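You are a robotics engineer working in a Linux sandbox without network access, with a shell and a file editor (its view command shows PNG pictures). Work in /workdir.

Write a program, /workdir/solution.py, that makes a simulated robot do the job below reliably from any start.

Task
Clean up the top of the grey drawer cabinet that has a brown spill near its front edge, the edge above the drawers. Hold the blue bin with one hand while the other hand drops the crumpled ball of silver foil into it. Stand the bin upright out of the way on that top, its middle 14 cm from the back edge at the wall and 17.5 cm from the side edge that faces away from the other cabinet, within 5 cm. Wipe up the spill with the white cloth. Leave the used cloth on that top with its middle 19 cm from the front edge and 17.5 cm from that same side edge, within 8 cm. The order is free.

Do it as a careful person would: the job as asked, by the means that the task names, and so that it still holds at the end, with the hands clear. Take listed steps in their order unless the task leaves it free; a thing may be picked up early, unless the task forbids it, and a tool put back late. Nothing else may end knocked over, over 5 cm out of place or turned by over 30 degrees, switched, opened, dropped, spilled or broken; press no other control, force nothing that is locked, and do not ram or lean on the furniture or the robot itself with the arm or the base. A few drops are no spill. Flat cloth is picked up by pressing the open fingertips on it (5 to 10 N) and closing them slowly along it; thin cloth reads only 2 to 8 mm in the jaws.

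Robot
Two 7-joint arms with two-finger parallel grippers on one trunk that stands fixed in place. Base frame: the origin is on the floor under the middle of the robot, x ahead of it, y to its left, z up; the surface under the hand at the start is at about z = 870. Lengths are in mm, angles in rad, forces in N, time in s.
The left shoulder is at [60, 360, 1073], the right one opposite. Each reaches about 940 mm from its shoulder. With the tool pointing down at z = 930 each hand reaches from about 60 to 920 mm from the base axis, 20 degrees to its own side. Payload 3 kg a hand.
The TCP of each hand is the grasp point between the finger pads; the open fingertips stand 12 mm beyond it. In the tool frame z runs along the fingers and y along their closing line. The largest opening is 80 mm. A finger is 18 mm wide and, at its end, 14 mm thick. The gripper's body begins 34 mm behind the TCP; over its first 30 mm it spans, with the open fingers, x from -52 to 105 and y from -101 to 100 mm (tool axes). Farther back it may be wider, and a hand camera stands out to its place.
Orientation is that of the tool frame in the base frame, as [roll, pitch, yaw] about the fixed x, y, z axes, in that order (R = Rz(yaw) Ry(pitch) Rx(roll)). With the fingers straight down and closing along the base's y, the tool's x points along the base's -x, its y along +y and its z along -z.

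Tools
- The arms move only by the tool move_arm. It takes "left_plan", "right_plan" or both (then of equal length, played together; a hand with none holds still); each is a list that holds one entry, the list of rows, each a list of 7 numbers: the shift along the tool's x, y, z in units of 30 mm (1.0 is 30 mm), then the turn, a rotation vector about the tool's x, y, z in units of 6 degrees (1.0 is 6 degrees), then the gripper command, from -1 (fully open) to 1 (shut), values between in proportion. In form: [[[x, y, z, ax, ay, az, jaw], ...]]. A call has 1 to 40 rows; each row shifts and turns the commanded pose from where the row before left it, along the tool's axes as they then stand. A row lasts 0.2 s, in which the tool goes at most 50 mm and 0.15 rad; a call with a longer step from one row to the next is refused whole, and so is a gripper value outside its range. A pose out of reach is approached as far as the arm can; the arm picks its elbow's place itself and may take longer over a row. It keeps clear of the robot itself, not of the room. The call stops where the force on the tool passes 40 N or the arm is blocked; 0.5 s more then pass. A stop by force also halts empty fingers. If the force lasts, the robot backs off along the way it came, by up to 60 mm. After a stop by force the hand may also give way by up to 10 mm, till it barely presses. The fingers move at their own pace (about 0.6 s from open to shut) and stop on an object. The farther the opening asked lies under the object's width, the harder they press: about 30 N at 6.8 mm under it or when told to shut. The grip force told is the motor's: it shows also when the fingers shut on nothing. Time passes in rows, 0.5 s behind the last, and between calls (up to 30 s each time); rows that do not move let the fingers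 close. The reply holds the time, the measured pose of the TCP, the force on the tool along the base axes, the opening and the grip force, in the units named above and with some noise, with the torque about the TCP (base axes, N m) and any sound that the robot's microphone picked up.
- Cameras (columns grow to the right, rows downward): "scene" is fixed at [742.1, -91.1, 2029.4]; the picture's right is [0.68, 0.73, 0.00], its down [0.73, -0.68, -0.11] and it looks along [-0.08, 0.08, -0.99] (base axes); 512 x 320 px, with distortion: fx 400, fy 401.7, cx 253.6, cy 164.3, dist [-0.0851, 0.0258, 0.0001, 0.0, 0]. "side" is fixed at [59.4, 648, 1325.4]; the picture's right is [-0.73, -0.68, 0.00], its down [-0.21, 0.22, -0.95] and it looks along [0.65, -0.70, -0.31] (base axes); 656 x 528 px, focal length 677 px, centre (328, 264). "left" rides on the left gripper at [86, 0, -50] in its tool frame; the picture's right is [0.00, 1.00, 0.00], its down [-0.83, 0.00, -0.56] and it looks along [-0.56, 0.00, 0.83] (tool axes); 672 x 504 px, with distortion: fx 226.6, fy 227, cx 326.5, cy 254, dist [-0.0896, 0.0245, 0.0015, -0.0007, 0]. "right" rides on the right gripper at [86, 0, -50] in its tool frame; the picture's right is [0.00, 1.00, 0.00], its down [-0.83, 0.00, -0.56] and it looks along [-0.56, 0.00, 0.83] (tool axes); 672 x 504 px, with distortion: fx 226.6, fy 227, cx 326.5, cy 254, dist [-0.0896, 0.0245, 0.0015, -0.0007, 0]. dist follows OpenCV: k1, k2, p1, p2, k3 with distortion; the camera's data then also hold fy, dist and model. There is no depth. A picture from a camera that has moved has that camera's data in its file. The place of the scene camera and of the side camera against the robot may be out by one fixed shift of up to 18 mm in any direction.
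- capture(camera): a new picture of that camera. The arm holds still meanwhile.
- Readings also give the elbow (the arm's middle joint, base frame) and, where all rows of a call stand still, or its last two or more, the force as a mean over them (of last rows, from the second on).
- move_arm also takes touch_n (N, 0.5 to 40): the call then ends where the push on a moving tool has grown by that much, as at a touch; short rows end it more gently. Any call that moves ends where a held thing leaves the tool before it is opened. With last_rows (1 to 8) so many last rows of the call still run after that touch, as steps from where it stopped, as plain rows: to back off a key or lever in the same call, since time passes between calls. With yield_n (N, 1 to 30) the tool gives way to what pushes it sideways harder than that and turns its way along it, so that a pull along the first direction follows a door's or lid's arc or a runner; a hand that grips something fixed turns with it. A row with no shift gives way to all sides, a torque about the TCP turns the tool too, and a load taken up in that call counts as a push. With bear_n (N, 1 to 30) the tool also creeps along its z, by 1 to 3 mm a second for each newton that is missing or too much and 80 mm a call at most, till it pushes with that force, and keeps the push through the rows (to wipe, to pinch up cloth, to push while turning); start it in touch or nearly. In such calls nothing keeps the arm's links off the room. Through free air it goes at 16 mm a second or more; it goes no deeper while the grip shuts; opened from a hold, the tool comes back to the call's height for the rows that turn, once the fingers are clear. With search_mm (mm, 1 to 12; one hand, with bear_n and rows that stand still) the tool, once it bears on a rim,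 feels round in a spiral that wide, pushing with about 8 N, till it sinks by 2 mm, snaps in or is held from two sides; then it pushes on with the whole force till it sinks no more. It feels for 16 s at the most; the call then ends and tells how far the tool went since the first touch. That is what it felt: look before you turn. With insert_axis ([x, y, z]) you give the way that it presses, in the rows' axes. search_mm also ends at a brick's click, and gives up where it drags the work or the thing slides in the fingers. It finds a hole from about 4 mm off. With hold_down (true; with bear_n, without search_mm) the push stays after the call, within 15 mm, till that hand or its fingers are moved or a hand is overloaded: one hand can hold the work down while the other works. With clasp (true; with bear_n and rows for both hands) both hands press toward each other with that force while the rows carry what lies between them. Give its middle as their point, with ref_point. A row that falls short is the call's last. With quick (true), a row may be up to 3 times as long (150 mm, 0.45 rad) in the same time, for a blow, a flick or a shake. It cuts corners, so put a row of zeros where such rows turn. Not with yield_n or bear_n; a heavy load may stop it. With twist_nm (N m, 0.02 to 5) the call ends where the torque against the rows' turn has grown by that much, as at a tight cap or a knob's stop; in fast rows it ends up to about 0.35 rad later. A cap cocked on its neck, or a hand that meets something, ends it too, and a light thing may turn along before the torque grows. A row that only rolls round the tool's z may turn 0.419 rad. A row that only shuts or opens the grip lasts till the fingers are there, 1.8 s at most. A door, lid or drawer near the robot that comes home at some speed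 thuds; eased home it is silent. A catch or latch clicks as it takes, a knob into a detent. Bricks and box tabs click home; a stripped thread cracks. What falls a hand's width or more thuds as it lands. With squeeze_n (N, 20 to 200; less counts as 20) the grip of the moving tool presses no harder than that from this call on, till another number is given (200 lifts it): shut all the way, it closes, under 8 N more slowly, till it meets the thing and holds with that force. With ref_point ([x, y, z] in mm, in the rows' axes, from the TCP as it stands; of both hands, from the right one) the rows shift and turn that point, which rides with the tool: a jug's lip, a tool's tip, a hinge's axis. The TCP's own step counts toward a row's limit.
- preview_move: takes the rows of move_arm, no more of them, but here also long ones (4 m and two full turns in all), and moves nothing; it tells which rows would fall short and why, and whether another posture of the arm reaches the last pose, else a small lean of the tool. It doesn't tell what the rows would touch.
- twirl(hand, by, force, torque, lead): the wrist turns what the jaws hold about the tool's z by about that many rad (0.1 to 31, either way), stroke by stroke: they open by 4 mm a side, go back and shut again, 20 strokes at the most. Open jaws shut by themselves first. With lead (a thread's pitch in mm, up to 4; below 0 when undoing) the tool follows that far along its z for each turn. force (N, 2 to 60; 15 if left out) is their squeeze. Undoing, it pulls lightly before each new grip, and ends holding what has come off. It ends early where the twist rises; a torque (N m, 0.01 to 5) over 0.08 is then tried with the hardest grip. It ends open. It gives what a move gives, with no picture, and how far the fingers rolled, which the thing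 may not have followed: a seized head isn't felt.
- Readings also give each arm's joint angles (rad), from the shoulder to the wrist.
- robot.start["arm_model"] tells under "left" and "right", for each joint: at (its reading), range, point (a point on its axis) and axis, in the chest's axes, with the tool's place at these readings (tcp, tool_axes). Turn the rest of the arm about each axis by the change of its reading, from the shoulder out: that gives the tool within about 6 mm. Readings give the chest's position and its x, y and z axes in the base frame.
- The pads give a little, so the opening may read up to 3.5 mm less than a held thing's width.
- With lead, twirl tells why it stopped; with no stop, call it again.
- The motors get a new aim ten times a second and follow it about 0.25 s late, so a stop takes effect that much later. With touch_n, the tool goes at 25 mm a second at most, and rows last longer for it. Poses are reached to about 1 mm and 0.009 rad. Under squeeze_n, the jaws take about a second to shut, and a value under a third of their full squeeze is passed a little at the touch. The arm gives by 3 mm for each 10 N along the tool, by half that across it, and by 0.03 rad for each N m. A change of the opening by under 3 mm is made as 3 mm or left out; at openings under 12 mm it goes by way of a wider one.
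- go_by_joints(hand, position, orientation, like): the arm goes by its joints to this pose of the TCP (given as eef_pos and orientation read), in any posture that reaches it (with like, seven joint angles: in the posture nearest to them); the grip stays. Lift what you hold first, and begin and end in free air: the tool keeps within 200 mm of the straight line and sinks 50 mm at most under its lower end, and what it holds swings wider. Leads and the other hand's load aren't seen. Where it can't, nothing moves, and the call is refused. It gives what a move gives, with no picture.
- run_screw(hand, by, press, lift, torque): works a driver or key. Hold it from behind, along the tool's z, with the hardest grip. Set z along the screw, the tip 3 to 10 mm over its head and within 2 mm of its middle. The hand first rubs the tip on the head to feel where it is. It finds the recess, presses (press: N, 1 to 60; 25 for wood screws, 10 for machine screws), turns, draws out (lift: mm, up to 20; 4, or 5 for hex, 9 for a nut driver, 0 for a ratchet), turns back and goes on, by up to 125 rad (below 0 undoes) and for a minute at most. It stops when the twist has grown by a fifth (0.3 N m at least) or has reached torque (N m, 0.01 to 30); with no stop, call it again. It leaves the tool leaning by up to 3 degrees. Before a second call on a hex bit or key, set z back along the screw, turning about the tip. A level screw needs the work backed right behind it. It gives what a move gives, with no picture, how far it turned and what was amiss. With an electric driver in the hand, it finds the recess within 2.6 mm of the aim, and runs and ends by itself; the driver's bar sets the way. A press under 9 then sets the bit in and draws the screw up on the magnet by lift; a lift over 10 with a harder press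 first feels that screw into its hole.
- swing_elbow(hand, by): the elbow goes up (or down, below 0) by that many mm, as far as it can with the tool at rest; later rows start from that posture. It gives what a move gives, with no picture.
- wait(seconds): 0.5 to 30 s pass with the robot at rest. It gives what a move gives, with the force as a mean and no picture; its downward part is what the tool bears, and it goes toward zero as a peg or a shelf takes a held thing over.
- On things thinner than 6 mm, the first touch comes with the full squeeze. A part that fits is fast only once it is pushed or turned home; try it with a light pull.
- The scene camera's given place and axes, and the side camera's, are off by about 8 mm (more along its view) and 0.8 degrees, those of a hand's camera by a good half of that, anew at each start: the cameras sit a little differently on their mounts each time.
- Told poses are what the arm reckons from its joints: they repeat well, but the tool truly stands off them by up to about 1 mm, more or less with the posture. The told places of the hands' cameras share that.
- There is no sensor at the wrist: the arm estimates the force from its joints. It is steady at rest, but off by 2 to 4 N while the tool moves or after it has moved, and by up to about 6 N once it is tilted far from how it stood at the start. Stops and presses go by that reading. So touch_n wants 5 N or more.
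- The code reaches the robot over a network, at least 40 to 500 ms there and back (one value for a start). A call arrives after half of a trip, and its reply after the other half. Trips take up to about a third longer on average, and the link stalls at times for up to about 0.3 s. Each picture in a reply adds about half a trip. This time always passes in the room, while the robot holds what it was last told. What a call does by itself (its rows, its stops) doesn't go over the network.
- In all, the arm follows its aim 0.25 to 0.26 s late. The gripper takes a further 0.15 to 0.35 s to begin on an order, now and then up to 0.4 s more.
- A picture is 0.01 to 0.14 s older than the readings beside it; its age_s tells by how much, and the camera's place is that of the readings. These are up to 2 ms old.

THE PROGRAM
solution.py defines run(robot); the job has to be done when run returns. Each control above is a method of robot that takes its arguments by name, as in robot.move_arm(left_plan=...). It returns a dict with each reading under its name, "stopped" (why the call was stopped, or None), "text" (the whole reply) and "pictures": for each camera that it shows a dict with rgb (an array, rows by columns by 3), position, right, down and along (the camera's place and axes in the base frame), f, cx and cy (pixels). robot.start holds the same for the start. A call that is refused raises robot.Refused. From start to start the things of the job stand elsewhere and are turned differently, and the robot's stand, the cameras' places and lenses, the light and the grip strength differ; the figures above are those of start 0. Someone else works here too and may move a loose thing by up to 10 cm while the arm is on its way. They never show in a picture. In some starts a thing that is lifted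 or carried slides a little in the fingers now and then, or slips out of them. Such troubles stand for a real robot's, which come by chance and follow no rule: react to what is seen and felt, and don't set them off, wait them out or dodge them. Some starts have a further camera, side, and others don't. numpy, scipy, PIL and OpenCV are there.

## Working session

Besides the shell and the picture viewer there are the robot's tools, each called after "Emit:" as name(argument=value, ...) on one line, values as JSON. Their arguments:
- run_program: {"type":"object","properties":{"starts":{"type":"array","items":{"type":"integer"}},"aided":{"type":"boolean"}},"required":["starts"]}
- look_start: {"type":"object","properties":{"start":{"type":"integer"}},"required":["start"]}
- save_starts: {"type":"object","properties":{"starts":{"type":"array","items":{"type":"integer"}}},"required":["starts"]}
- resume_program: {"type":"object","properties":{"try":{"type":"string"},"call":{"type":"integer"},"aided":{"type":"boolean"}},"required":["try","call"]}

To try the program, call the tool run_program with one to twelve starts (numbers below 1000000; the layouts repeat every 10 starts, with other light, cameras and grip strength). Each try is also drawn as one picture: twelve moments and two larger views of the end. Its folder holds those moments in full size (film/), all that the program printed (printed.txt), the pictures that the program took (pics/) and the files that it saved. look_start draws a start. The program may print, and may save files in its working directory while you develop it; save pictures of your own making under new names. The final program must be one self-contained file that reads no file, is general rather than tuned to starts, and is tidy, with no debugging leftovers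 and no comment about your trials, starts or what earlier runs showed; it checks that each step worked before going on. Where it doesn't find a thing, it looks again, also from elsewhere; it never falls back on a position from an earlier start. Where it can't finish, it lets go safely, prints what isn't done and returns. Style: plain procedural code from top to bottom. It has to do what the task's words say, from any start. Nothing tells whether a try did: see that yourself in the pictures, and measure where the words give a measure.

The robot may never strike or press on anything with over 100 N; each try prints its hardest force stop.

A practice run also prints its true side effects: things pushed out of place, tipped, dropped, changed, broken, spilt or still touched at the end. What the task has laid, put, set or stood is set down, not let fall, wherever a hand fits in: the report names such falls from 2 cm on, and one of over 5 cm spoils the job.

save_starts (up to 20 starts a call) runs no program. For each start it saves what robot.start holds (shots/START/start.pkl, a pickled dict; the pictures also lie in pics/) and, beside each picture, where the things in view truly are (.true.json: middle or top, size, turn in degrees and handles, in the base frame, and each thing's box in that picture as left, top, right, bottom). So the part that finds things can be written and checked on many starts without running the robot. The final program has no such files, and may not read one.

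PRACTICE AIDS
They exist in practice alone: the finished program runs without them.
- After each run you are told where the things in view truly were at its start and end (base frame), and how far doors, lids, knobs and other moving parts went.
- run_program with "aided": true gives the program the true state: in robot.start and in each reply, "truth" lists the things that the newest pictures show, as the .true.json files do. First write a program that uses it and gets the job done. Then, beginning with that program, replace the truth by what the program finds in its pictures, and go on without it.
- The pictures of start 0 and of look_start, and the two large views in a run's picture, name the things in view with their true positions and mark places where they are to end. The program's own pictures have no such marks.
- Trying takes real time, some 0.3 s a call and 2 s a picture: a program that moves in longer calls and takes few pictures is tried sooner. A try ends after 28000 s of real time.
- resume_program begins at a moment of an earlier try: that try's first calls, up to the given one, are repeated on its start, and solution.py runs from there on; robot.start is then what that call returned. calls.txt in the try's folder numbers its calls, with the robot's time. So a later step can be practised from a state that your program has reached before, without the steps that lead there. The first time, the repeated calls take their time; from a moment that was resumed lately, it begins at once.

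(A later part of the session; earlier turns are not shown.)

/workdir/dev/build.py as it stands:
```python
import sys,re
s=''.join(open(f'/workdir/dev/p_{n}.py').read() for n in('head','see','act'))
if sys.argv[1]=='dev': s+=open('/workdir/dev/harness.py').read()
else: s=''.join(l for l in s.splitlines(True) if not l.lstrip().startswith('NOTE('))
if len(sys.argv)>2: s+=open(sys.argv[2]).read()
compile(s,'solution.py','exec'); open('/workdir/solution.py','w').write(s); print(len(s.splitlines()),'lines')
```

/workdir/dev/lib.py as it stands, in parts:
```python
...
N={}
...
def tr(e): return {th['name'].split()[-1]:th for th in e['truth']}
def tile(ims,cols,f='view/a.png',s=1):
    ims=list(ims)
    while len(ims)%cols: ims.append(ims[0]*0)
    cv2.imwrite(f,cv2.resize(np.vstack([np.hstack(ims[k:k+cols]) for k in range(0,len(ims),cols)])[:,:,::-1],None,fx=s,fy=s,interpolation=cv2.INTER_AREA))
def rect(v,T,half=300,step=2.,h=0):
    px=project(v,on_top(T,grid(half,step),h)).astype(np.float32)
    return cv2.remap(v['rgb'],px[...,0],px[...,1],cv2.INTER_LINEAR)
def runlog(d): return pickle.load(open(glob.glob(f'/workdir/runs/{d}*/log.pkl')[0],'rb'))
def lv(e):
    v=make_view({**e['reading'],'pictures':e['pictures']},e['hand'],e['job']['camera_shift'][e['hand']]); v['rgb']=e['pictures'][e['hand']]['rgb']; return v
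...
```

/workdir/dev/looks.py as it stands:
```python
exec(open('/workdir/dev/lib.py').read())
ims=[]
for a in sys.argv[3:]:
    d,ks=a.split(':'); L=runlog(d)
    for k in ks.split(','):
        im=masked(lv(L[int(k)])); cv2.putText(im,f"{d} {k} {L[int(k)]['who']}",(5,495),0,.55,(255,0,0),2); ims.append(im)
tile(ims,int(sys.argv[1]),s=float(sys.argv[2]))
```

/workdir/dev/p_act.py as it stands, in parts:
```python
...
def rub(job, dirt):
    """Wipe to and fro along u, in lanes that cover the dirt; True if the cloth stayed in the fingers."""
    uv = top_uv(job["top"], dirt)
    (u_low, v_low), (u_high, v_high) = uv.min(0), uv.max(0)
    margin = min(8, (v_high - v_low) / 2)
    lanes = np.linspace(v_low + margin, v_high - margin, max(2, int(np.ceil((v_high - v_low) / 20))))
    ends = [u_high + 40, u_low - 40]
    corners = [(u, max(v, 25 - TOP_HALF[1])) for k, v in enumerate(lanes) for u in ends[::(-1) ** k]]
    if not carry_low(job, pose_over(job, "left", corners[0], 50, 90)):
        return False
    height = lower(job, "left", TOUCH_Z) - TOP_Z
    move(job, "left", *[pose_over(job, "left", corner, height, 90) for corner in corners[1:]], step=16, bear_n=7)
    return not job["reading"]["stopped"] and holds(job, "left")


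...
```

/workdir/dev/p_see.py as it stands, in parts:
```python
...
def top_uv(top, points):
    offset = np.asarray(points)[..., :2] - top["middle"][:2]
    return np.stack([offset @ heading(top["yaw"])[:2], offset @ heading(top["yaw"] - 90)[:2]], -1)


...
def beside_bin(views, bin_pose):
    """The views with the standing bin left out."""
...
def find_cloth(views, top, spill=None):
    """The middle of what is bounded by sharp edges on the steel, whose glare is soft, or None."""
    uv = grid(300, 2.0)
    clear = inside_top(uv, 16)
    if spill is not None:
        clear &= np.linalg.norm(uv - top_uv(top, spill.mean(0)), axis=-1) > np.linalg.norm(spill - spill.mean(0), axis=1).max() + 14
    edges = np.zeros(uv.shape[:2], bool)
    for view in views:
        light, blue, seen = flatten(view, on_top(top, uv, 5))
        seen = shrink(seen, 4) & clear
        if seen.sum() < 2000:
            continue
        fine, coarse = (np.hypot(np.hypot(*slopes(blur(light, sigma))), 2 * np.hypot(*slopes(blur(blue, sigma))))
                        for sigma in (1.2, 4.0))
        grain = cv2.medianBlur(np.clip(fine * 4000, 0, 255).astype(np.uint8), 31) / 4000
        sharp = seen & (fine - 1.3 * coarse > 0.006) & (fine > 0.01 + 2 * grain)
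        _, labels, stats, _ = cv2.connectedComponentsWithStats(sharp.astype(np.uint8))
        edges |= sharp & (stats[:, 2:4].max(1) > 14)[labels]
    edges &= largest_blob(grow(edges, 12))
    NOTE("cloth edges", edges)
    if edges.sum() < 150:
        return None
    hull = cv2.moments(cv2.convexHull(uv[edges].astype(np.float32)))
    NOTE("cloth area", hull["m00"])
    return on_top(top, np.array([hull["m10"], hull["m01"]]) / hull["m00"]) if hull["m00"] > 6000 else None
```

```bash
cd /workdir; for d in runs/010_* runs/009_*; do echo "=== $d"; grep -E "# traces|# held bin|# last|cloth miss|left the tool|# spill" $d/trace.txt | cut -c1-150 | tr '\n' '|' | sed 's/    //g'; echo; cat $d/printed.txt; done
```

```text
=== runs/010_start22
# held bin off [-2. 11.  1.]|# spill (array([-118., -260.]), array([ -60., -178.])) (array([-114., -254.]), array([ -56., -186.]))|# traces 0.03 [0, 0, 0, 0]|# traces 0.03 [0, 0, 0, 0]|# cloth miss [16. -2.]|# last [ 6. -3.] [19. -3.]|
=== runs/010_start24
# held bin off [4. 9. 6.]|# spill (array([-118., -256.]), array([ -58., -176.])) (array([-118., -250.]), array([ -60., -182.]))|# traces 0.05 [0, 0, 0, 0]|# traces 0.05 [0, 0, 0, 0]|# cloth miss [ 17. -33.]|# last [ 3. -2.] [11.  4.]|
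=== runs/010_start25
# held bin off [-1.  9.  3.]|# spill (array([-118., -256.]), array([ -58., -178.])) (array([-118., -254.]), array([ -60., -186.]))|# traces 0.04 [0, 0, 0, 0]|# traces 0.03 [0, 0, 0, 0]|# cloth miss [36.  6.]|# last [-1. -2.] [40.  6.]|
=== runs/010_start31
# held bin off [-1.  8.  2.]|# spill (array([-120., -258.]), array([ -60., -180.])) (array([-122., -252.]), array([ -66., -184.]))|# traces 0.42 [93, 83, 71, 53]|# traces 0.36 [92, 80, 67, 46]|# traces 0.02 [0, 0, 0, 0]|# traces 0.02 [0, 0, 0, 0]|# cloth miss [ 2. -8.]|# last [2. 2.] [ 3. -6.]|
=== runs/010_start33
15.2 stand_bin>bring_bin R n=18  uv=[-130.   26.] z=1014 [225.   1.  -0.] F=[-1. -1.  1.] w=79.9/0.0 STOP stopped in row 14 (right hand): the held thi|# held bin off [-1. 10.  2.]|# spill (array([-118., -256.]), array([ -58., -178.])) (array([-120., -248.]), array([ -62., -180.]))|# traces 0.06 [0, 0, 0, 0]|# traces 0.04 [0, 0, 0, 0]|# cloth miss [5. 1.]|# last [ 6. -1.] [10. -4.]|
=== runs/010_start34
# held bin off [-2.  7.  2.]|# spill (array([-120., -258.]), array([ -58., -178.])) (array([-120., -256.]), array([ -62., -188.]))|# traces 0.04 [0, 0, 0, 0]|# traces 0.04 [0, 0, 0, 0]|# cloth miss [  3. -18.]|# last [-4. -1.] [ 2. -8.]|
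=== runs/010_start35
# held bin off [-2.  8.  2.]|# spill (array([-118., -256.]), array([ -56., -178.])) (array([-114., -252.]), array([ -58., -186.]))|# traces 0.04 [0, 0, 0, 0]|# traces 0.04 [0, 0, 0, 0]|# cloth miss [7. 7.]|# last [5. 0.] [3. 5.]|
=== runs/010_start36
# held bin off [-2.  9.  0.]|# spill (array([-120., -256.]), array([ -60., -176.])) (array([-120., -250.]), array([ -64., -180.]))|# traces 0.04 [0, 0, 0, 0]|# traces 0.05 [0, 0, 0, 0]|# cloth miss [-11.  -7.]|# last [ 6. -1.] [-11.  -8.]|
=== runs/010_start37
# held bin off [-2.  7.  1.]|# spill (array([-120., -256.]), array([ -60., -176.])) (array([-120., -248.]), array([ -64., -182.]))|# traces 0.04 [0, 0, 0, 0]|# traces 0.03 [0, 0, 0, 0]|# cloth miss [48. 24.]|# cloth miss [-11. -10.]|# last [-0. -2.] [-17. -12.]|
=== runs/010_start38
# held bin off [0. 9. 3.]|# spill (array([-118., -256.]), array([ -60., -176.])) (array([-118., -254.]), array([ -60., -186.]))|# traces 0.03 [0, 0, 0, 0]|# traces 0.02 [0, 0, 0, 0]|# cloth miss [  7. -10.]|# last [-2. -2.] [  5. -10.]|
=== runs/010_start39
# held bin off [-0. 10.  2.]|# spill (array([-118., -256.]), array([ -58., -176.])) (array([-118., -250.]), array([ -60., -182.]))|# traces 0.03 [0, 0, 0, 0]|# traces 0.03 [0, 0, 0, 0]|# cloth miss [  8. -16.]|# last [ 5. -3.] [  5. -15.]|
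=== runs/010_start40
# held bin off [-0.  8.  3.]|# spill (array([-116., -252.]), array([ -56., -178.])) (array([-116., -250.]), array([ -60., -182.]))|# traces 0.04 [0, 0, 0, 0]|# traces 0.05 [0, 0, 0, 0]|# cloth miss [6. 1.]|# last [5. 1.] [ 6. -2.]|
=== runs/009_start30
# held bin off [  0.   9. 183.]|# traces 0.04 [np.int64(0), np.int64(0), np.int64(0), np.int64(0)]|# cloth miss [64. -2.]|# cloth miss [7. 4.]|
=== runs/009_start32
# held bin off [-1. 13.  2.]|# traces 0.05 [np.int64(0), np.int64(0), np.int64(0), np.int64(0)]|# cloth miss [ 26. -12.]|
```

```bash
cd /workdir; python3 dev/looks.py 2 1 010_start31:12,13,14,15
```

```text
(no output)
```

View /workdir/view/a.png

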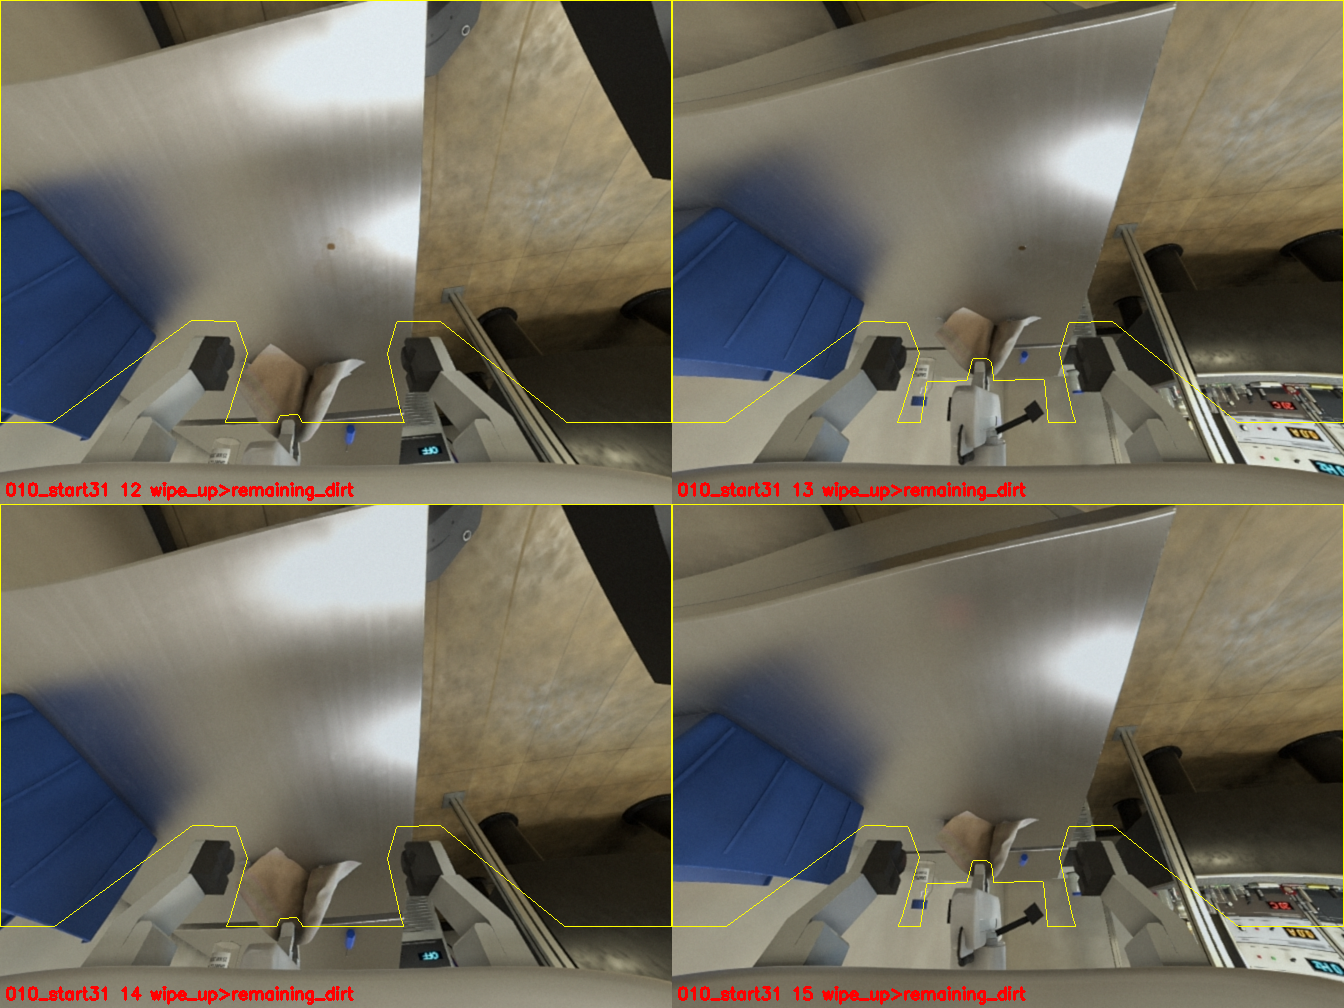

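```bash
cd /workdir; sed -i 's|np.ceil((v_high - v_low) / 20)|np.ceil((v_high - v_low) / 16)|' dev/p_act.py; grep -n "v_high - v_low" dev/p_act.py; python3 dev/build.py dev
```

```text
426:    margin = min(8, (v_high - v_low) / 2)
427:    lanes = np.linspace(v_low + margin, v_high - margin, max(2, int(np.ceil((v_high - v_low) / 16))))
967 lines
```

Emit:
run_program(starts=[41,42,43,44,45,46,47,48,49,50,51,52], aided=true)

```text
start 41: the program ran to its end; ended at 139 s after 70 calls; force stops 0; side effects: none; picture: runs/011_start41/film.png
truly, at the start (base frame, mm): parts bin middle [610.0, -140.0, 932.0], turned 111.0 degrees; foil wad middle [377.0, -46.0, 883.0], turned -120.0 degrees; tool cabinet worktop top [748.0, -27.0, 870.0], turned -135.0 degrees; white lint-free cloth middle [823.0, 85.0, 871.0], its own corners [[648.0, 75.0, 873.0], [825.0, -85.0, 871.0], [989.0, 93.0, 871.0], [811.0, 253.0, 871.0]], 100% lying open
truly, at the end (base frame, mm): parts bin middle [767.0, -225.0, 933.0], turned 135.0 degrees; foil wad middle [818.0, -246.0, 889.0], turned -133.0 degrees; tool cabinet worktop top [748.0, -27.0, 870.0], turned -135.0 degrees; white lint-free cloth middle [599.0, -40.0, 882.0], its own corners [[605.0, 33.0, 870.0], [630.0, -29.0, 871.0], [673.0, -34.0, 872.0], [570.0, 47.0, 871.0]], 24% lying open; ball driver middle [962.0, 401.0, 881.0], turned 35.0 degrees
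truly, parts that move: top tool cabinet drawer slides from 0 (shut) to 445 (open) mm: 0 at the start, 0 to 0 on the way, 0 at the end; second tool cabinet drawer slides from 0 (shut) to 445 (open) mm: 0 at the start, 0 to 0 on the way, 0 at the end; third tool cabinet drawer slides from 0 (shut) to 445 (open) mm: 0 at the start, 0 to 0 on the way, 0 at the end

start 42: the program ran to its end; ended at 144 s after 72 calls; force stops 0; side effects: none; picture: runs/011_start42/film.png
truly, at the start (base frame, mm): parts bin middle [665.0, -71.0, 932.0], turned -45.0 degrees; foil wad middle [471.0, -47.0, 883.0], turned -140.0 degrees; tool cabinet worktop top [783.0, 8.0, 870.0], turned -135.0 degrees; white lint-free cloth middle [858.0, 120.0, 871.0], its own corners [[684.0, 110.0, 873.0], [860.0, -50.0, 871.0], [1024.0, 128.0, 871.0], [847.0, 288.0, 871.0]], 100% lying open
truly, at the end (base frame, mm): parts bin middle [803.0, -182.0, 933.0], turned -45.0 degrees; foil wad middle [768.0, -260.0, 888.0], turned 113.0 degrees; tool cabinet worktop top [783.0, 8.0, 870.0], turned -135.0 degrees; white lint-free cloth middle [631.0, 7.0, 881.0], its own corners [[594.0, 84.0, 872.0], [662.0, -10.0, 870.0], [709.0, 62.0, 876.0], [584.0, 85.0, 871.0]], 26% lying open
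truly, parts that move: top tool cabinet drawer slides from 0 (shut) to 445 (open) mm: 0 at the start, 0 to 0 on the way, 0 at the end; second tool cabinet drawer slides from 0 (shut) to 445 (open) mm: 0 at the start, 0 to 0 on the way, 0 at the end

start 43: the program ran to its end; ended at 220 s after 101 calls; force stops 0; side effects: none; picture: runs/011_start43/film.png
truly, at the start (base frame, mm): parts bin middle [629.0, 36.0, 932.0], turned -45.0 degrees; foil wad middle [584.0, 294.0, 883.0], turned 36.0 degrees; tool cabinet worktop top [748.0, 115.0, 870.0], turned -135.0 degrees; white lint-free cloth middle [823.0, 227.0, 871.0], its own corners [[648.0, 216.0, 873.0], [825.0, 56.0, 871.0], [989.0, 234.0, 871.0], [811.0, 395.0, 871.0]], 100% lying open
truly, at the end (base frame, mm): parts bin middle [766.0, -74.0, 932.0], turned -45.0 degrees; foil wad middle [755.0, -36.0, 888.0], turned 37.0 degrees; tool cabinet worktop top [748.0, 115.0, 870.0], turned -135.0 degrees; white lint-free cloth middle [596.0, 103.0, 886.0], its own corners [[566.0, 123.0, 871.0], [595.0, 131.0, 870.0], [667.0, 113.0, 871.0], [550.0, 139.0, 871.0]], 15% lying open; ball driver middle [962.0, 542.0, 881.0], turned 35.0 degrees
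truly, parts that move: top tool cabinet drawer slides from 0 (shut) to 445 (open) mm: 0 at the start, 0 to 0 on the way, 0 at the end; second tool cabinet drawer slides from 0 (shut) to 445 (open) mm: 0 at the start, 0 to 0 on the way, 0 at the end; third tool cabinet drawer slides from 0 (shut) to 445 (open) mm: 0 at the start, 0 to 0 on the way, 0 at the end

start 44: the program ran to its end; ended at 144 s after 70 calls; force stops 0; side effects: none; picture: runs/011_start44/film.png
truly, at the start (base frame, mm): parts bin middle [584.0, -30.0, 932.0], turned 145.0 degrees; foil wad middle [439.0, 32.0, 883.0], turned -4.0 degrees; tool cabinet worktop top [713.0, 79.0, 870.0], turned -135.0 degrees; white lint-free cloth middle [787.0, 191.0, 871.0], its own corners [[613.0, 181.0, 873.0], [790.0, 21.0, 871.0], [953.0, 199.0, 871.0], [776.0, 359.0, 871.0]], 100% lying open
truly, at the end (base frame, mm): parts bin middle [729.0, -108.0, 933.0], turned 136.0 degrees; foil wad middle [777.0, -92.0, 887.0], turned -119.0 degrees; tool cabinet worktop top [713.0, 79.0, 870.0], turned -135.0 degrees; white lint-free cloth middle [556.0, 67.0, 879.0], its own corners [[551.0, 142.0, 870.0], [593.0, 13.0, 870.0], [639.0, 81.0, 871.0], [508.0, 162.0, 871.0]], 27% lying open; ball driver middle [926.0, 507.0, 881.0], turned 35.0 degrees
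truly, parts that move: top tool cabinet drawer slides from 0 (shut) to 445 (open) mm: 0 at the start, 0 to 0 on the way, 0 at the end; second tool cabinet drawer slides from 0 (shut) to 445 (open) mm: 0 at the start, 0 to 0 on the way, 0 at the end; third tool cabinet drawer slides from 0 (shut) to 445 (open) mm: 0 at the start, 0 to 0 on the way, 0 at the end

start 45: the program ran to its end; ended at 148 s after 70 calls; force stops 0; side effects: none; picture: runs/011_start45/film.png
truly, at the start (base frame, mm): parts bin middle [678.0, -68.0, 932.0], turned 140.0 degrees; foil wad middle [570.0, 34.0, 883.0], turned 133.0 degrees; tool cabinet worktop top [819.0, 44.0, 870.0], turned -135.0 degrees; white lint-free cloth middle [893.0, 156.0, 871.0], its own corners [[719.0, 146.0, 873.0], [896.0, -14.0, 871.0], [1059.0, 164.0, 871.0], [882.0, 324.0, 871.0]], 100% lying open
truly, at the end (base frame, mm): parts bin middle [836.0, -149.0, 933.0], turned 135.0 degrees; foil wad middle [811.0, -242.0, 887.0], turned 81.0 degrees; tool cabinet worktop top [819.0, 44.0, 870.0], turned -135.0 degrees; white lint-free cloth middle [664.0, 34.0, 879.0], its own corners [[581.0, 79.0, 871.0], [726.0, 35.0, 871.0], [726.0, 128.0, 871.0], [615.0, 112.0, 872.0]], 37% lying open
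truly, parts that move: top tool cabinet drawer slides from 0 (shut) to 445 (open) mm: 0 at the start, 0 to 0 on the way, 0 at the end; second tool cabinet drawer slides from 0 (shut) to 445 (open) mm: 0 at the start, 0 to 0 on the way, 0 at the end; third tool cabinet drawer slides from 0 (shut) to 445 (open) mm: 0 at the start, 0 to 0 on the way, 0 at the end

start 46: the program ran to its end; ended at 146 s after 71 calls; force stops 0; side effects: none; picture: runs/011_start46/film.png
truly, at the start (base frame, mm): parts bin middle [632.0, -48.0, 932.0], turned -27.0 degrees; foil wad middle [475.0, 131.0, 883.0], turned 59.0 degrees; tool cabinet worktop top [783.0, 80.0, 870.0], turned -135.0 degrees; white lint-free cloth middle [858.0, 192.0, 871.0], its own corners [[683.0, 181.0, 873.0], [860.0, 21.0, 871.0], [1024.0, 199.0, 871.0], [847.0, 359.0, 871.0]], 100% lying open
truly, at the end (base frame, mm): parts bin middle [802.0, -106.0, 933.0], turned -45.0 degrees; foil wad middle [706.0, -139.0, 887.0], turned -18.0 degrees; tool cabinet worktop top [783.0, 80.0, 870.0], turned -135.0 degrees; white lint-free cloth middle [634.0, 84.0, 880.0], its own corners [[616.0, 123.0, 870.0], [700.0, 78.0, 870.0], [703.0, 124.0, 871.0], [595.0, 182.0, 871.0]], 29% lying open
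truly, parts that move: top tool cabinet drawer slides from 0 (shut) to 445 (open) mm: 0 at the start, 0 to 0 on the way, 0 at the end; second tool cabinet drawer slides from 0 (shut) to 445 (open) mm: 0 at the start, 0 to 0 on the way, 0 at the end; third tool cabinet drawer slides from 0 (shut) to 445 (open) mm: 0 at the start, 0 to 0 on the way, 0 at the end

start 47: the program ran to its end; ended at 170 s after 73 calls; force stops 0; side effects: none; picture: runs/011_start47/film.png
truly, at the start (base frame, mm): parts bin middle [646.0, -52.0, 932.0], turned 125.0 degrees; foil wad middle [469.0, 39.0, 883.0], turned -171.0 degrees; tool cabinet worktop top [819.0, 44.0, 870.0], turned -135.0 degrees; white lint-free cloth middle [893.0, 156.0, 871.0], its own corners [[719.0, 146.0, 873.0], [896.0, -14.0, 871.0], [1059.0, 164.0, 871.0], [882.0, 324.0, 871.0]], 100% lying open
truly, at the end (base frame, mm): parts bin middle [837.0, -152.0, 933.0], turned 135.0 degrees; foil wad middle [807.0, -252.0, 889.0], turned 174.0 degrees; tool cabinet worktop top [819.0, 44.0, 870.0], turned -135.0 degrees; white lint-free cloth middle [665.0, 18.0, 877.0], its own corners [[572.0, 68.0, 871.0], [684.0, -37.0, 870.0], [745.0, 102.0, 872.0], [601.0, 98.0, 871.0]], 41% lying open
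truly, parts that move: top tool cabinet drawer slides from 0 (shut) to 445 (open) mm: 0 at the start, 0 to 0 on the way, 0 at the end; second tool cabinet drawer slides from 0 (shut) to 445 (open) mm: 0 at the start, 0 to 0 on the way, 0 at the end; third tool cabinet drawer slides from 0 (shut) to 445 (open) mm: 0 at the start, 0 to 0 on the way, 0 at the end

start 48: the program ran to its end; ended at 179 s after 83 calls; force stops 0; side effects: none; picture: runs/011_start48/film.png
truly, at the start (base frame, mm): parts bin middle [606.0, -53.0, 932.0], turned -133.0 degrees; foil wad middle [382.0, 45.0, 883.0], turned -108.0 degrees; tool cabinet worktop top [748.0, 44.0, 870.0], turned -135.0 degrees; white lint-free cloth middle [823.0, 156.0, 871.0], its own corners [[648.0, 145.0, 873.0], [825.0, -15.0, 871.0], [989.0, 163.0, 871.0], [811.0, 324.0, 871.0]], 100% lying open
truly, at the end (base frame, mm): parts bin middle [765.0, -145.0, 933.0], turned 136.0 degrees; foil wad middle [789.0, -187.0, 888.0], turned -76.0 degrees; tool cabinet worktop top [748.0, 44.0, 870.0], turned -135.0 degrees; white lint-free cloth middle [593.0, 3.0, 881.0], its own corners [[556.0, 72.0, 871.0], [603.0, -9.0, 870.0], [640.0, 83.0, 871.0], [569.0, 54.0, 874.0]], 25% lying open; ball driver middle [962.0, 471.0, 881.0], turned 35.0 degrees
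truly, parts that move: top tool cabinet drawer slides from 0 (shut) to 445 (open) mm: 0 at the start, 0 to 0 on the way, 0 at the end; second tool cabinet drawer slides from 0 (shut) to 445 (open) mm: 0 at the start, 0 to 0 on the way, 0 at the end; third tool cabinet drawer slides from 0 (shut) to 445 (open) mm: 0 at the start, 0 to 0 on the way, 0 at the end

start 49: the program ran to its end; ended at 149 s after 77 calls; force stops 0; side effects: none; picture: runs/011_start49/film.png
truly, at the start (base frame, mm): parts bin middle [629.0, -35.0, 932.0], turned -45.0 degrees; foil wad middle [470.0, 48.0, 883.0], turned -67.0 degrees; tool cabinet worktop top [748.0, 44.0, 870.0], turned -135.0 degrees; white lint-free cloth middle [823.0, 156.0, 871.0], its own corners [[648.0, 145.0, 873.0], [825.0, -15.0, 871.0], [989.0, 163.0, 871.0], [811.0, 324.0, 871.0]], 100% lying open
truly, at the end (base frame, mm): parts bin middle [766.0, -150.0, 933.0], turned -45.0 degrees; foil wad middle [790.0, -190.0, 888.0], turned -126.0 degrees; tool cabinet worktop top [748.0, 44.0, 870.0], turned -135.0 degrees; white lint-free cloth middle [595.0, 40.0, 877.0], its own corners [[511.0, 119.0, 871.0], [613.0, 20.0, 871.0], [684.0, 53.0, 871.0], [564.0, 139.0, 871.0]], 29% lying open; ball driver middle [962.0, 471.0, 881.0], turned 35.0 degrees
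truly, parts that move: top tool cabinet drawer slides from 0 (shut) to 445 (open) mm: 0 at the start, 0 to 0 on the way, 0 at the end; second tool cabinet drawer slides from 0 (shut) to 445 (open) mm: 0 at the start, 0 to 0 on the way, 0 at the end; third tool cabinet drawer slides from 0 (shut) to 445 (open) mm: 0 at the start, 0 to 0 on the way, 0 at the end

start 50: the program ran to its end; ended at 154 s after 70 calls; force stops 0; side effects: none; picture: runs/011_start50/film.png
truly, at the start (base frame, mm): parts bin middle [661.0, -19.0, 932.0], turned -138.0 degrees; foil wad middle [503.0, -68.0, 883.0], turned 17.0 degrees; tool cabinet worktop top [748.0, 44.0, 870.0], turned -135.0 degrees; white lint-free cloth middle [823.0, 156.0, 871.0], its own corners [[648.0, 146.0, 873.0], [825.0, -14.0, 871.0], [989.0, 164.0, 871.0], [811.0, 324.0, 871.0]], 100% lying open
truly, at the end (base frame, mm): parts bin middle [761.0, -148.0, 932.0], turned 135.0 degrees; foil wad middle [807.0, -116.0, 887.0], turned -60.0 degrees; tool cabinet worktop top [748.0, 44.0, 870.0], turned -135.0 degrees; white lint-free cloth middle [586.0, 33.0, 876.0], its own corners [[515.0, 121.0, 871.0], [597.0, 6.0, 870.0], [707.0, 48.0, 871.0], [574.0, 128.0, 871.0]], 38% lying open; ball driver middle [962.0, 472.0, 881.0], turned 35.0 degrees
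truly, parts that move: top tool cabinet drawer slides from 0 (shut) to 445 (open) mm: 0 at the start, 0 to 0 on the way, 0 at the end; second tool cabinet drawer slides from 0 (shut) to 445 (open) mm: 0 at the start, 0 to 0 on the way, 0 at the end

start 51: the program ran to its end; ended at 143 s after 71 calls; force stops 0; side effects: none; picture: runs/011_start51/film.png
truly, at the start (base frame, mm): parts bin middle [610.0, -140.0, 932.0], turned 111.0 degrees; foil wad middle [377.0, -46.0, 883.0], turned -120.0 degrees; tool cabinet worktop top [748.0, -27.0, 870.0], turned -135.0 degrees; white lint-free cloth middle [823.0, 85.0, 871.0], its own corners [[648.0, 75.0, 873.0], [825.0, -85.0, 871.0], [989.0, 93.0, 871.0], [811.0, 253.0, 871.0]], 100% lying open
truly, at the end (base frame, mm): parts bin middle [759.0, -223.0, 932.0], turned 135.0 degrees; foil wad middle [721.0, -307.0, 887.0], turned 31.0 degrees; tool cabinet worktop top [748.0, -27.0, 870.0], turned -135.0 degrees; white lint-free cloth middle [571.0, -55.0, 880.0], its own corners [[505.0, -56.0, 872.0], [587.0, -61.0, 870.0], [631.0, 0.0, 871.0], [505.0, 32.0, 871.0]], 31% lying open
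truly, parts that move: top tool cabinet drawer slides from 0 (shut) to 445 (open) mm: 0 at the start, 0 to 0 on the way, 0 at the end; second tool cabinet drawer slides from 0 (shut) to 445 (open) mm: 0 at the start, 0 to 0 on the way, 0 at the end; third tool cabinet drawer slides from 0 (shut) to 445 (open) mm: 0 at the start, 0 to 0 on the way, 0 at the end

start 52: the program ran to its end; ended at 175 s after 70 calls; force stops 0; side effects: none; picture: runs/011_start52/film.png
truly, at the start (base frame, mm): parts bin middle [665.0, -71.0, 932.0], turned -45.0 degrees; foil wad middle [471.0, -47.0, 883.0], turned -140.0 degrees; tool cabinet worktop top [783.0, 8.0, 870.0], turned -135.0 degrees; white lint-free cloth middle [858.0, 120.0, 871.0], its own corners [[684.0, 110.0, 873.0], [860.0, -50.0, 871.0], [1024.0, 128.0, 871.0], [847.0, 288.0, 871.0]], 100% lying open
truly, at the end (base frame, mm): parts bin middle [806.0, -179.0, 933.0], turned -45.0 degrees; foil wad middle [748.0, -237.0, 888.0], turned 38.0 degrees; tool cabinet worktop top [783.0, 8.0, 870.0], turned -135.0 degrees; white lint-free cloth middle [650.0, 6.0, 881.0], its own corners [[681.0, 81.0, 871.0], [692.0, -22.0, 871.0], [720.0, -30.0, 887.0], [588.0, 87.0, 872.0]], 27% lying open
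truly, parts that move: top tool cabinet drawer slides from 0 (shut) to 445 (open) mm: 0 at the start, 0 to 0 on the way, 0 at the end; second tool cabinet drawer slides from 0 (shut) to 445 (open) mm: 0 at the start, 0 to 0 on the way, 0 at the end
```

```bash
cd /workdir; cat > dev/summ.sh <<'EOF'
for d in runs/$1_*; do echo "=== $d $(cat $d/printed.txt | tr '\n' ';')"; grep -E "# traces|# last|cloth miss|left the tool" $d/trace.txt | sed -E 's/^([0-9.]+ [^ ]+ [LR]) .*left the tool.*/SLIP \1/; s/# traces ([0-9.]+).*/tr \1/; s/    //g' | cut -c1-80 | tr '\n' '|' ; echo; done
EOF
bash dev/summ.sh 011; cut -c1-165 runs/011_start43/trace.txt | sed -n '1,200p' | grep -v "bin fit" | tail -n +45
```

```text
=== runs/011_start41 
tr 0.04|tr 0.03|# cloth miss [17. -5.]|# last [ 3. -0.] [17.  2.]|
=== runs/011_start42 
tr 0.06|tr 0.05|# cloth miss [31. -8.]|# last [ 7. -0.] [ 29. -10.]|
=== runs/011_start43 
tr 0.03|tr 0.03|# cloth miss [ -4. -48.]|# cloth miss [42. 16.]|# cloth miss [13.  1.]|# last [ 3. -7.] [ 6. -5.]|
=== runs/011_start44 
tr 0.05|tr 0.05|# cloth miss [ 11. -18.]|# last [ 5. -3.] [11. -5.]|
=== runs/011_start45 
tr 0.05|tr 0.04|# cloth miss [ 18. -11.]|# last [1. 2.] [ 17. -12.]|
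=== runs/011_start46 
tr 0.05|tr 0.04|# cloth miss [ 30. -12.]|# last [6. 1.] [ 27. -12.]|
=== runs/011_start47 
tr 0.03|tr 0.03|# cloth miss [ 8. -8.]|# last [-3.  3.] [12.  8.]|
=== runs/011_start48 
tr 0.03|tr 0.03|# cloth miss [ 35. -39.]|# cloth miss [ -4. -17.]|# last [4. 0.] [-3. 13.]|
=== runs/011_start49 
SLIP 12.6 stand_bin>bring_bin R|tr 0.03|tr 0.03|# cloth miss [25. -8.]|# last [2. 2.] [ 23. -12.]|
=== runs/011_start50 
tr 0.04|tr 0.04|# cloth miss [ 16. -10.]|# last [ 0. -2.] [15. -8.]|
=== runs/011_start51 
tr 0.03|tr 0.03|# cloth miss [-3. -2.]|# last [ 3. -3.] [-8. -1.]|
=== runs/011_start52 
tr 0.04|tr 0.03|# cloth miss [ 36. -15.]|# last [ 7. -0.] [37. -5.]|
73.2 stand_bin>set_bin_down>set_jaw R n=1  uv=[-124.   76.] z=978 [226.   0.  -0.] F=[ 1. -1.  1.] w=79.9/80.1 
74.4 stand_bin>set_bin_down R n=3  uv=[-124.   75.] z=1022 [226.   0.  -0.] F=[ 1.  1. -0.] w=79.9/80.1 
75.5 stand_bin>hover_over_bin>travel R n=1  uv=[-124.  101.] z=1047 [225.  -0.   0.] F=[ 1.  1. -1.] w=79.9/80.1 
  look7 stand_bin>hover_over_bin right bin=[-117.  149.]932/-45.0/0 wad=[-98. 114.]888/37.0/166 cloth=[136. -23.]871//
    # foil 0.94 0.16
  look8 stand_bin>hover_over_bin right bin=[-117.  149.]932/-45.0/0 wad=[-98. 114.]888/37.0/166 cloth=[136. -23.]871//
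79.5 let_go>park>travel R n=9  uv=[-399.   29.] z=1250 [225.  -0.  -0.] F=[ 1. -0.  1.] w=79.9/80.1 
81.5 wipe_up>search>travel L n=3  uv=[  61. -180.] z=1250 [135.  -0.   0.] F=[ 1. -1.  1.] w=79.9/80.1 
  look9 wipe_up>search>look_past_bin left bin=[-117.  149.]932/-45.0/0 wad=[-98. 114.]888/37.0/166 cloth=[136. -23.]871//
    # spill (array([-120., -258.]), array([ -60., -178.])) (array([-114., -254.]), array([ -56., -186.]))
  look10 search>spot_cloth>look_past_bin left bin=[-117.  149.]932/-45.0/0 wad=[-98. 114.]888/37.0/166 cloth=[136. -23.]871//
    # cloth area 59570.00
84.4 wipe_up>take_cloth>travel L n=8  uv=[135. -33.] z=1032 [135.   0.   0.] F=[-1. -1.  0.] w=79.9/80.1 
  look11 take_cloth>spot_cloth>look_past_bin left bin=[-117.  149.]932/-45.0/0 wad=[-98. 114.]888/37.0/166 cloth=[136. -23.]871//
    # cloth area 59840.00
87.1 wipe_up>take_cloth L n=5  uv=[134. -33.] z=909 [135.   0.  -0.] F=[-0.  0.  1.] w=79.9/80.1 
89.6 wipe_up>take_cloth>lower L n=9 {'touch_n': 6} uv=[134. -33.] z=884 [135.   0.  -0.] F=[ 0. -1.  2.] w=79.9/80.1 STOP stopped in row 9 (left hand): the force on 
100.1 wipe_up>take_cloth L n=22 {'bear_n': 7, 'squeeze_n': 200} uv=[135. -33.] z=883 [135.  -0.   0.] F=[0. 0. 7.] w=3.7/80.1 
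101.5 wipe_up>take_cloth L n=4  uv=[135. -33.] z=940 [135.   0.  -0.] F=[ 0. -0. -1.] w=2.4/80.1 
105.6 wipe_up>rub>carry_low L n=17  uv=[ -17. -250.] z=919 [135.   0.  -0.] F=[ 2. -1.  2.] w=2.4/80.1 
108.6 wipe_up>rub>lower L n=12 {'touch_n': 6} uv=[ -17. -249.] z=885 [135.   0.  -0.] F=[-0. -1.  3.] w=2.4/80.1 STOP stopped in row 12 (left hand): the force on the
117.3 wipe_up>rub L n=40 {'bear_n': 7} uv=[ -46. -212.] z=884 [135.   0.   0.] F=[-4. -3.  8.] w=2.4/80.1 
122.8 wipe_up>rub L n=24 {'bear_n': 7} uv=[ -17. -186.] z=884 [135.   0.   0.] F=[-2. -4.  8.] w=2.4/80.1 
126.5 wipe_up>carry_low L n=15  uv=[ 121. -102.] z=957 [135.  -0.   0.] F=[-1. -1.  1.] w=2.4/80.1 
130.2 wipe_up>remaining_dirt>travel R n=11  uv=[-150. -198.] z=1020 [215.  -0.   0.] F=[1. 0. 1.] w=2.4/80.1 
  look12 wipe_up>remaining_dirt right bin=[-117.  149.]932/-45.0/0 wad=[-98. 114.]888/37.0/166 cloth=[  97. -113.]907//
    # traces 0.03 [0, 0, 0, 0]
132.4 wipe_up>remaining_dirt>travel R n=5  uv=[-219. -189.] z=1010 [215. -16. -12.] F=[ 0.  0. -1.] w=2.4/80.1 
  look13 wipe_up>remaining_dirt right bin=[-117.  149.]932/-45.0/0 wad=[-98. 114.]888/37.0/166 cloth=[  98. -113.]907//
    # traces 0.03 [0, 0, 0, 0]
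135.3 remaining_dirt>park>travel R n=10  uv=[-399.   30.] z=1251 [225.  -0.  -0.] F=[ 2.  1. -1.] w=2.4/80.1 
139.4 leave_cloth>carry_low L n=17  uv=[-162. -100.] z=939 [135.   0.  -0.] F=[ 0.  0. -0.] w=2.4/80.1 
143.5 leave_cloth>lay_down>lower L n=17 {'touch_n': 6} uv=[-162.  -99.] z=885 [135.   0.  -0.] F=[-0. -1.  3.] w=2.4/80.1 STOP stopped in row 17 (left hand): the for
145.2 leave_cloth>lay_down>set_jaw L n=1  uv=[-162. -101.] z=884 [135.   0.  -0.] F=[ 0. -1.  2.] w=79.9/80.1 
147.2 leave_cloth>lay_down L n=7  uv=[-162. -100.] z=960 [135.   0.  -0.] F=[ 1.  1. -1.] w=80.1/80.1 
149.3 leave_cloth>search>travel L n=7  uv=[-119. -149.] z=1171 [135.   0.  -0.] F=[-0. -1. -0.] w=80.1/80.1 
  look14 search>spot_cloth>look_past_bin left bin=[-117.  149.]932/-45.0/0 wad=[-98. 114.]888/37.0/166 cloth=[-110. -103.]881//
    # cloth area 21646.00
    # cloth miss [ -4. -48.]
  look15 search>spot_cloth>look_past_bin left bin=[-117.  149.]932/-45.0/0 wad=[-98. 114.]888/37.0/166 cloth=[-110. -103.]881//
    # cloth area 21490.00
151.4 leave_cloth>take_cloth>travel L n=4  uv=[-130. -147.] z=1033 [135.  -0.  -0.] F=[ 2. -0.  0.] w=80.1/80.1 
  look16 take_cloth>spot_cloth>look_past_bin left bin=[-117.  149.]932/-45.0/0 wad=[-98. 114.]888/37.0/166 cloth=[-110. -103.]881//
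    # cloth area 18642.00
153.5 leave_cloth>take_cloth L n=5  uv=[-128. -148.] z=908 [135.   0.  -0.] F=[ 0. -1.  1.] w=80.1/80.1 
155.9 leave_cloth>take_cloth>lower L n=9 {'touch_n': 6} uv=[-128. -147.] z=884 [135.   0.  -0.] F=[1. 0. 0.] w=80.1/80.1 STOP stopped in row 9 (left hand): the force
168.0 leave_cloth>take_cloth L n=22 {'bear_n': 7, 'squeeze_n': 200} uv=[-127. -148.] z=884 [135.  -0.   0.] F=[-1.  1.  8.] w=4.2/80.1 
169.5 leave_cloth>take_cloth L n=4  uv=[-130. -148.] z=940 [135.   0.  -0.] F=[-0. -1. -0.] w=3.7/80.1 
171.2 leave_cloth>carry_low L n=5  uv=[-125.  -93.] z=940 [135.   0.  -0.] F=[-0.  1. -0.] w=3.7/80.1 
175.0 leave_cloth>lay_down>lower L n=17 {'touch_n': 6} uv=[-125.  -92.] z=889 [135.   0.  -0.] F=[0. 0. 1.] w=3.7/80.1 STOP stopped in row 16 (left hand): the force 
176.4 leave_cloth>lay_down>lower L n=4 {'touch_n': 6} uv=[-125.  -93.] z=885 [135.   0.  -0.] F=[-1. -0.  3.] w=4.0/80.1 STOP stopped in row 3 (left hand): the force
178.3 leave_cloth>lay_down>set_jaw L n=1  uv=[-124.  -93.] z=885 [135.   0.  -0.] F=[-1. -1.  1.] w=79.6/80.1 
180.3 leave_cloth>lay_down L n=7  uv=[-126.  -92.] z=960 [135.   0.   0.] F=[ 0.  0. -2.] w=79.6/80.1 
182.4 leave_cloth>search>travel L n=7  uv=[-120. -150.] z=1170 [135.   0.  -0.] F=[-0.  0. -0.] w=79.6/80.1 
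  look17 search>spot_cloth>look_past_bin left bin=[-117.  149.]932/-45.0/0 wad=[-98. 114.]888/37.0/166 cloth=[-83. -74.]885//
    # cloth area 8846.00
    # cloth miss [42. 16.]
185.2 take_cloth>search>travel L n=9  uv=[ 120. -119.] z=1171 [75.  0.  0.] F=[-1. -1.  1.] w=79.6/80.1 
  look18 search>spot_cloth>look_past_bin left bin=[-117.  149.]932/-45.0/0 wad=[-98. 114.]888/37.0/166 cloth=[-83. -74.]885//
    # cloth area 10474.00
188.3 leave_cloth>take_cloth>travel L n=10  uv=[-96. -82.] z=1033 [135.  -0.  -1.] F=[-0. -0.  3.] w=79.6/80.1 
  look19 take_cloth>spot_cloth>look_past_bin left bin=[-117.  149.]932/-45.0/0 wad=[-98. 114.]888/37.0/166 cloth=[-83. -74.]885//
    # cloth area 9750.00
190.3 leave_cloth>take_cloth L n=5  uv=[-97. -82.] z=908 [135.  -0.   0.] F=[-0. -0.  1.] w=79.6/80.1 
192.6 leave_cloth>take_cloth>lower L n=9 {'touch_n': 6} uv=[-97. -81.] z=888 [135.  -0.   0.] F=[ 1. -0.  0.] w=79.6/80.1 STOP stopped in row 8 (left hand): the forc
193.9 leave_cloth>take_cloth>lower L n=4 {'touch_n': 6} uv=[-96. -81.] z=886 [135.  -0.   0.] F=[-1.  0.  3.] w=79.6/80.1 STOP stopped in row 3 (left hand): the forc
204.2 leave_cloth>take_cloth L n=22 {'bear_n': 7, 'squeeze_n': 200} uv=[-97. -81.] z=885 [135.  -0.   1.] F=[-0. -0.  7.] w=5.9/80.1 
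205.7 leave_cloth>take_cloth L n=4  uv=[-97. -82.] z=941 [135.   1.  -0.] F=[-0. -0. -1.] w=5.5/80.1 
207.2 leave_cloth>carry_low L n=4  uv=[-129. -103.] z=940 [135.  -0.  -0.] F=[ 0. -1.  1.] w=5.5/80.1 
211.2 leave_cloth>lay_down>lower L n=17 {'touch_n': 6} uv=[-129. -102.] z=886 [135.  -0.  -0.] F=[1. 1. 3.] w=5.5/80.1 STOP stopped in row 17 (left hand): the force 
212.9 leave_cloth>lay_down>set_jaw L n=1  uv=[-129. -103.] z=886 [135.  -0.  -0.] F=[ 1. -0.  2.] w=79.9/80.1 
215.0 leave_cloth>lay_down L n=7  uv=[-129. -103.] z=960 [135.  -0.  -0.] F=[1. 1. 0.] w=80.1/80.1 
217.1 leave_cloth>search>travel L n=7  uv=[-119. -151.] z=1170 [135.  -0.   0.] F=[ 0. -1.  0.] w=80.1/80.1 
  look20 search>spot_cloth>look_past_bin left bin=[-117.  149.]932/-45.0/0 wad=[-98. 114.]888/37.0/166 cloth=[-112.  -96.]886//
    # cloth area 9586.00
    # cloth miss [13.  1.]
219.7 let_go>park>travel L n=8  uv=[ 169. -220.] z=1251 [135.   0.  -0.] F=[-1. -1.  0.] w=80.1/80.1 
  look21 last_look left bin=[-117.  149.]932/-45.0/0 wad=[-98. 114.]888/37.0/166 cloth=[-112.  -96.]886//
  look22 last_look right bin=[-117.  149.]932/-45.0/0 wad=[-98. 114.]888/37.0/166 cloth=[-112.  -96.]886//
    # cloth area 12410.00
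    # last [ 3. -7.] [ 6. -5.]
```

```bash
cd /workdir; cat > dev/c1.py <<'EOF'
exec(open('/workdir/dev/lib.py').read())
ims=[]
for a in sys.argv[1:]:
    d,ks=a.split(':'); L=runlog(d)
    for k in ks.split(','):
        e=L[int(k)]; v=lv(e); j=e['job']; T=j['top']
        c=find_cloth(beside_bin([v],j['bin']),T,None if j['wiped'] else j['spill'])
        im=rect(v,T,h=5).copy(); im2=im.copy(); im2[N['cloth edges']]=(255,0,0)
        t=tr(e).get('cloth')
        if t:
            p=(top_uv(T,np.array(t['centre']))+300)/2; cv2.circle(im2,tuple(int(x) for x in p),3,(0,255,0),-1)
        if c is not None:
            p=(top_uv(T,c)+300)/2; cv2.circle(im2,tuple(int(x) for x in p),3,(0,0,255),-1)
        cv2.putText(im,f"{d} {k}",(5,290),0,.45,(255,255,0),1)
        ims+= [im,im2]
tile(ims,4,s=1.2)
EOF
grep -n "look1[3-9]" runs/011_start48/trace.txt | cut -c1-150; python3 dev/c1.py 011_start43:14,16,17 011_start48:14 011_start47:14 010_start24:14
```

```text
88:  look13 search>spot_cloth>look_past_bin left bin=[-122.  149.]933/136.0/0 wad=[-135.  195.]888/-76.0/166 cloth=[-103. -107.]879//
92:  look14 search>spot_cloth>look_past_bin left bin=[-122.  149.]933/136.0/0 wad=[-135.  195.]888/-76.0/166 cloth=[-103. -107.]879//
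96:  look15 take_cloth>spot_cloth>look_past_bin left bin=[-122.  149.]933/136.0/0 wad=[-135.  195.]888/-76.0/166 cloth=[-103. -107.]879//
107:  look16 search>spot_cloth>look_past_bin left bin=[-122.  149.]933/136.0/0 wad=[-135.  195.]888/-76.0/166 cloth=[-139.  -78.]881//
112:  look17 last_look left bin=[-122.  149.]933/136.0/0 wad=[-135.  195.]888/-76.0/166 cloth=[-139.  -78.]881//
113:  look18 last_look right bin=[-122.  149.]933/136.0/0 wad=[-135.  195.]888/-76.0/166 cloth=[-139.  -78.]881//
```

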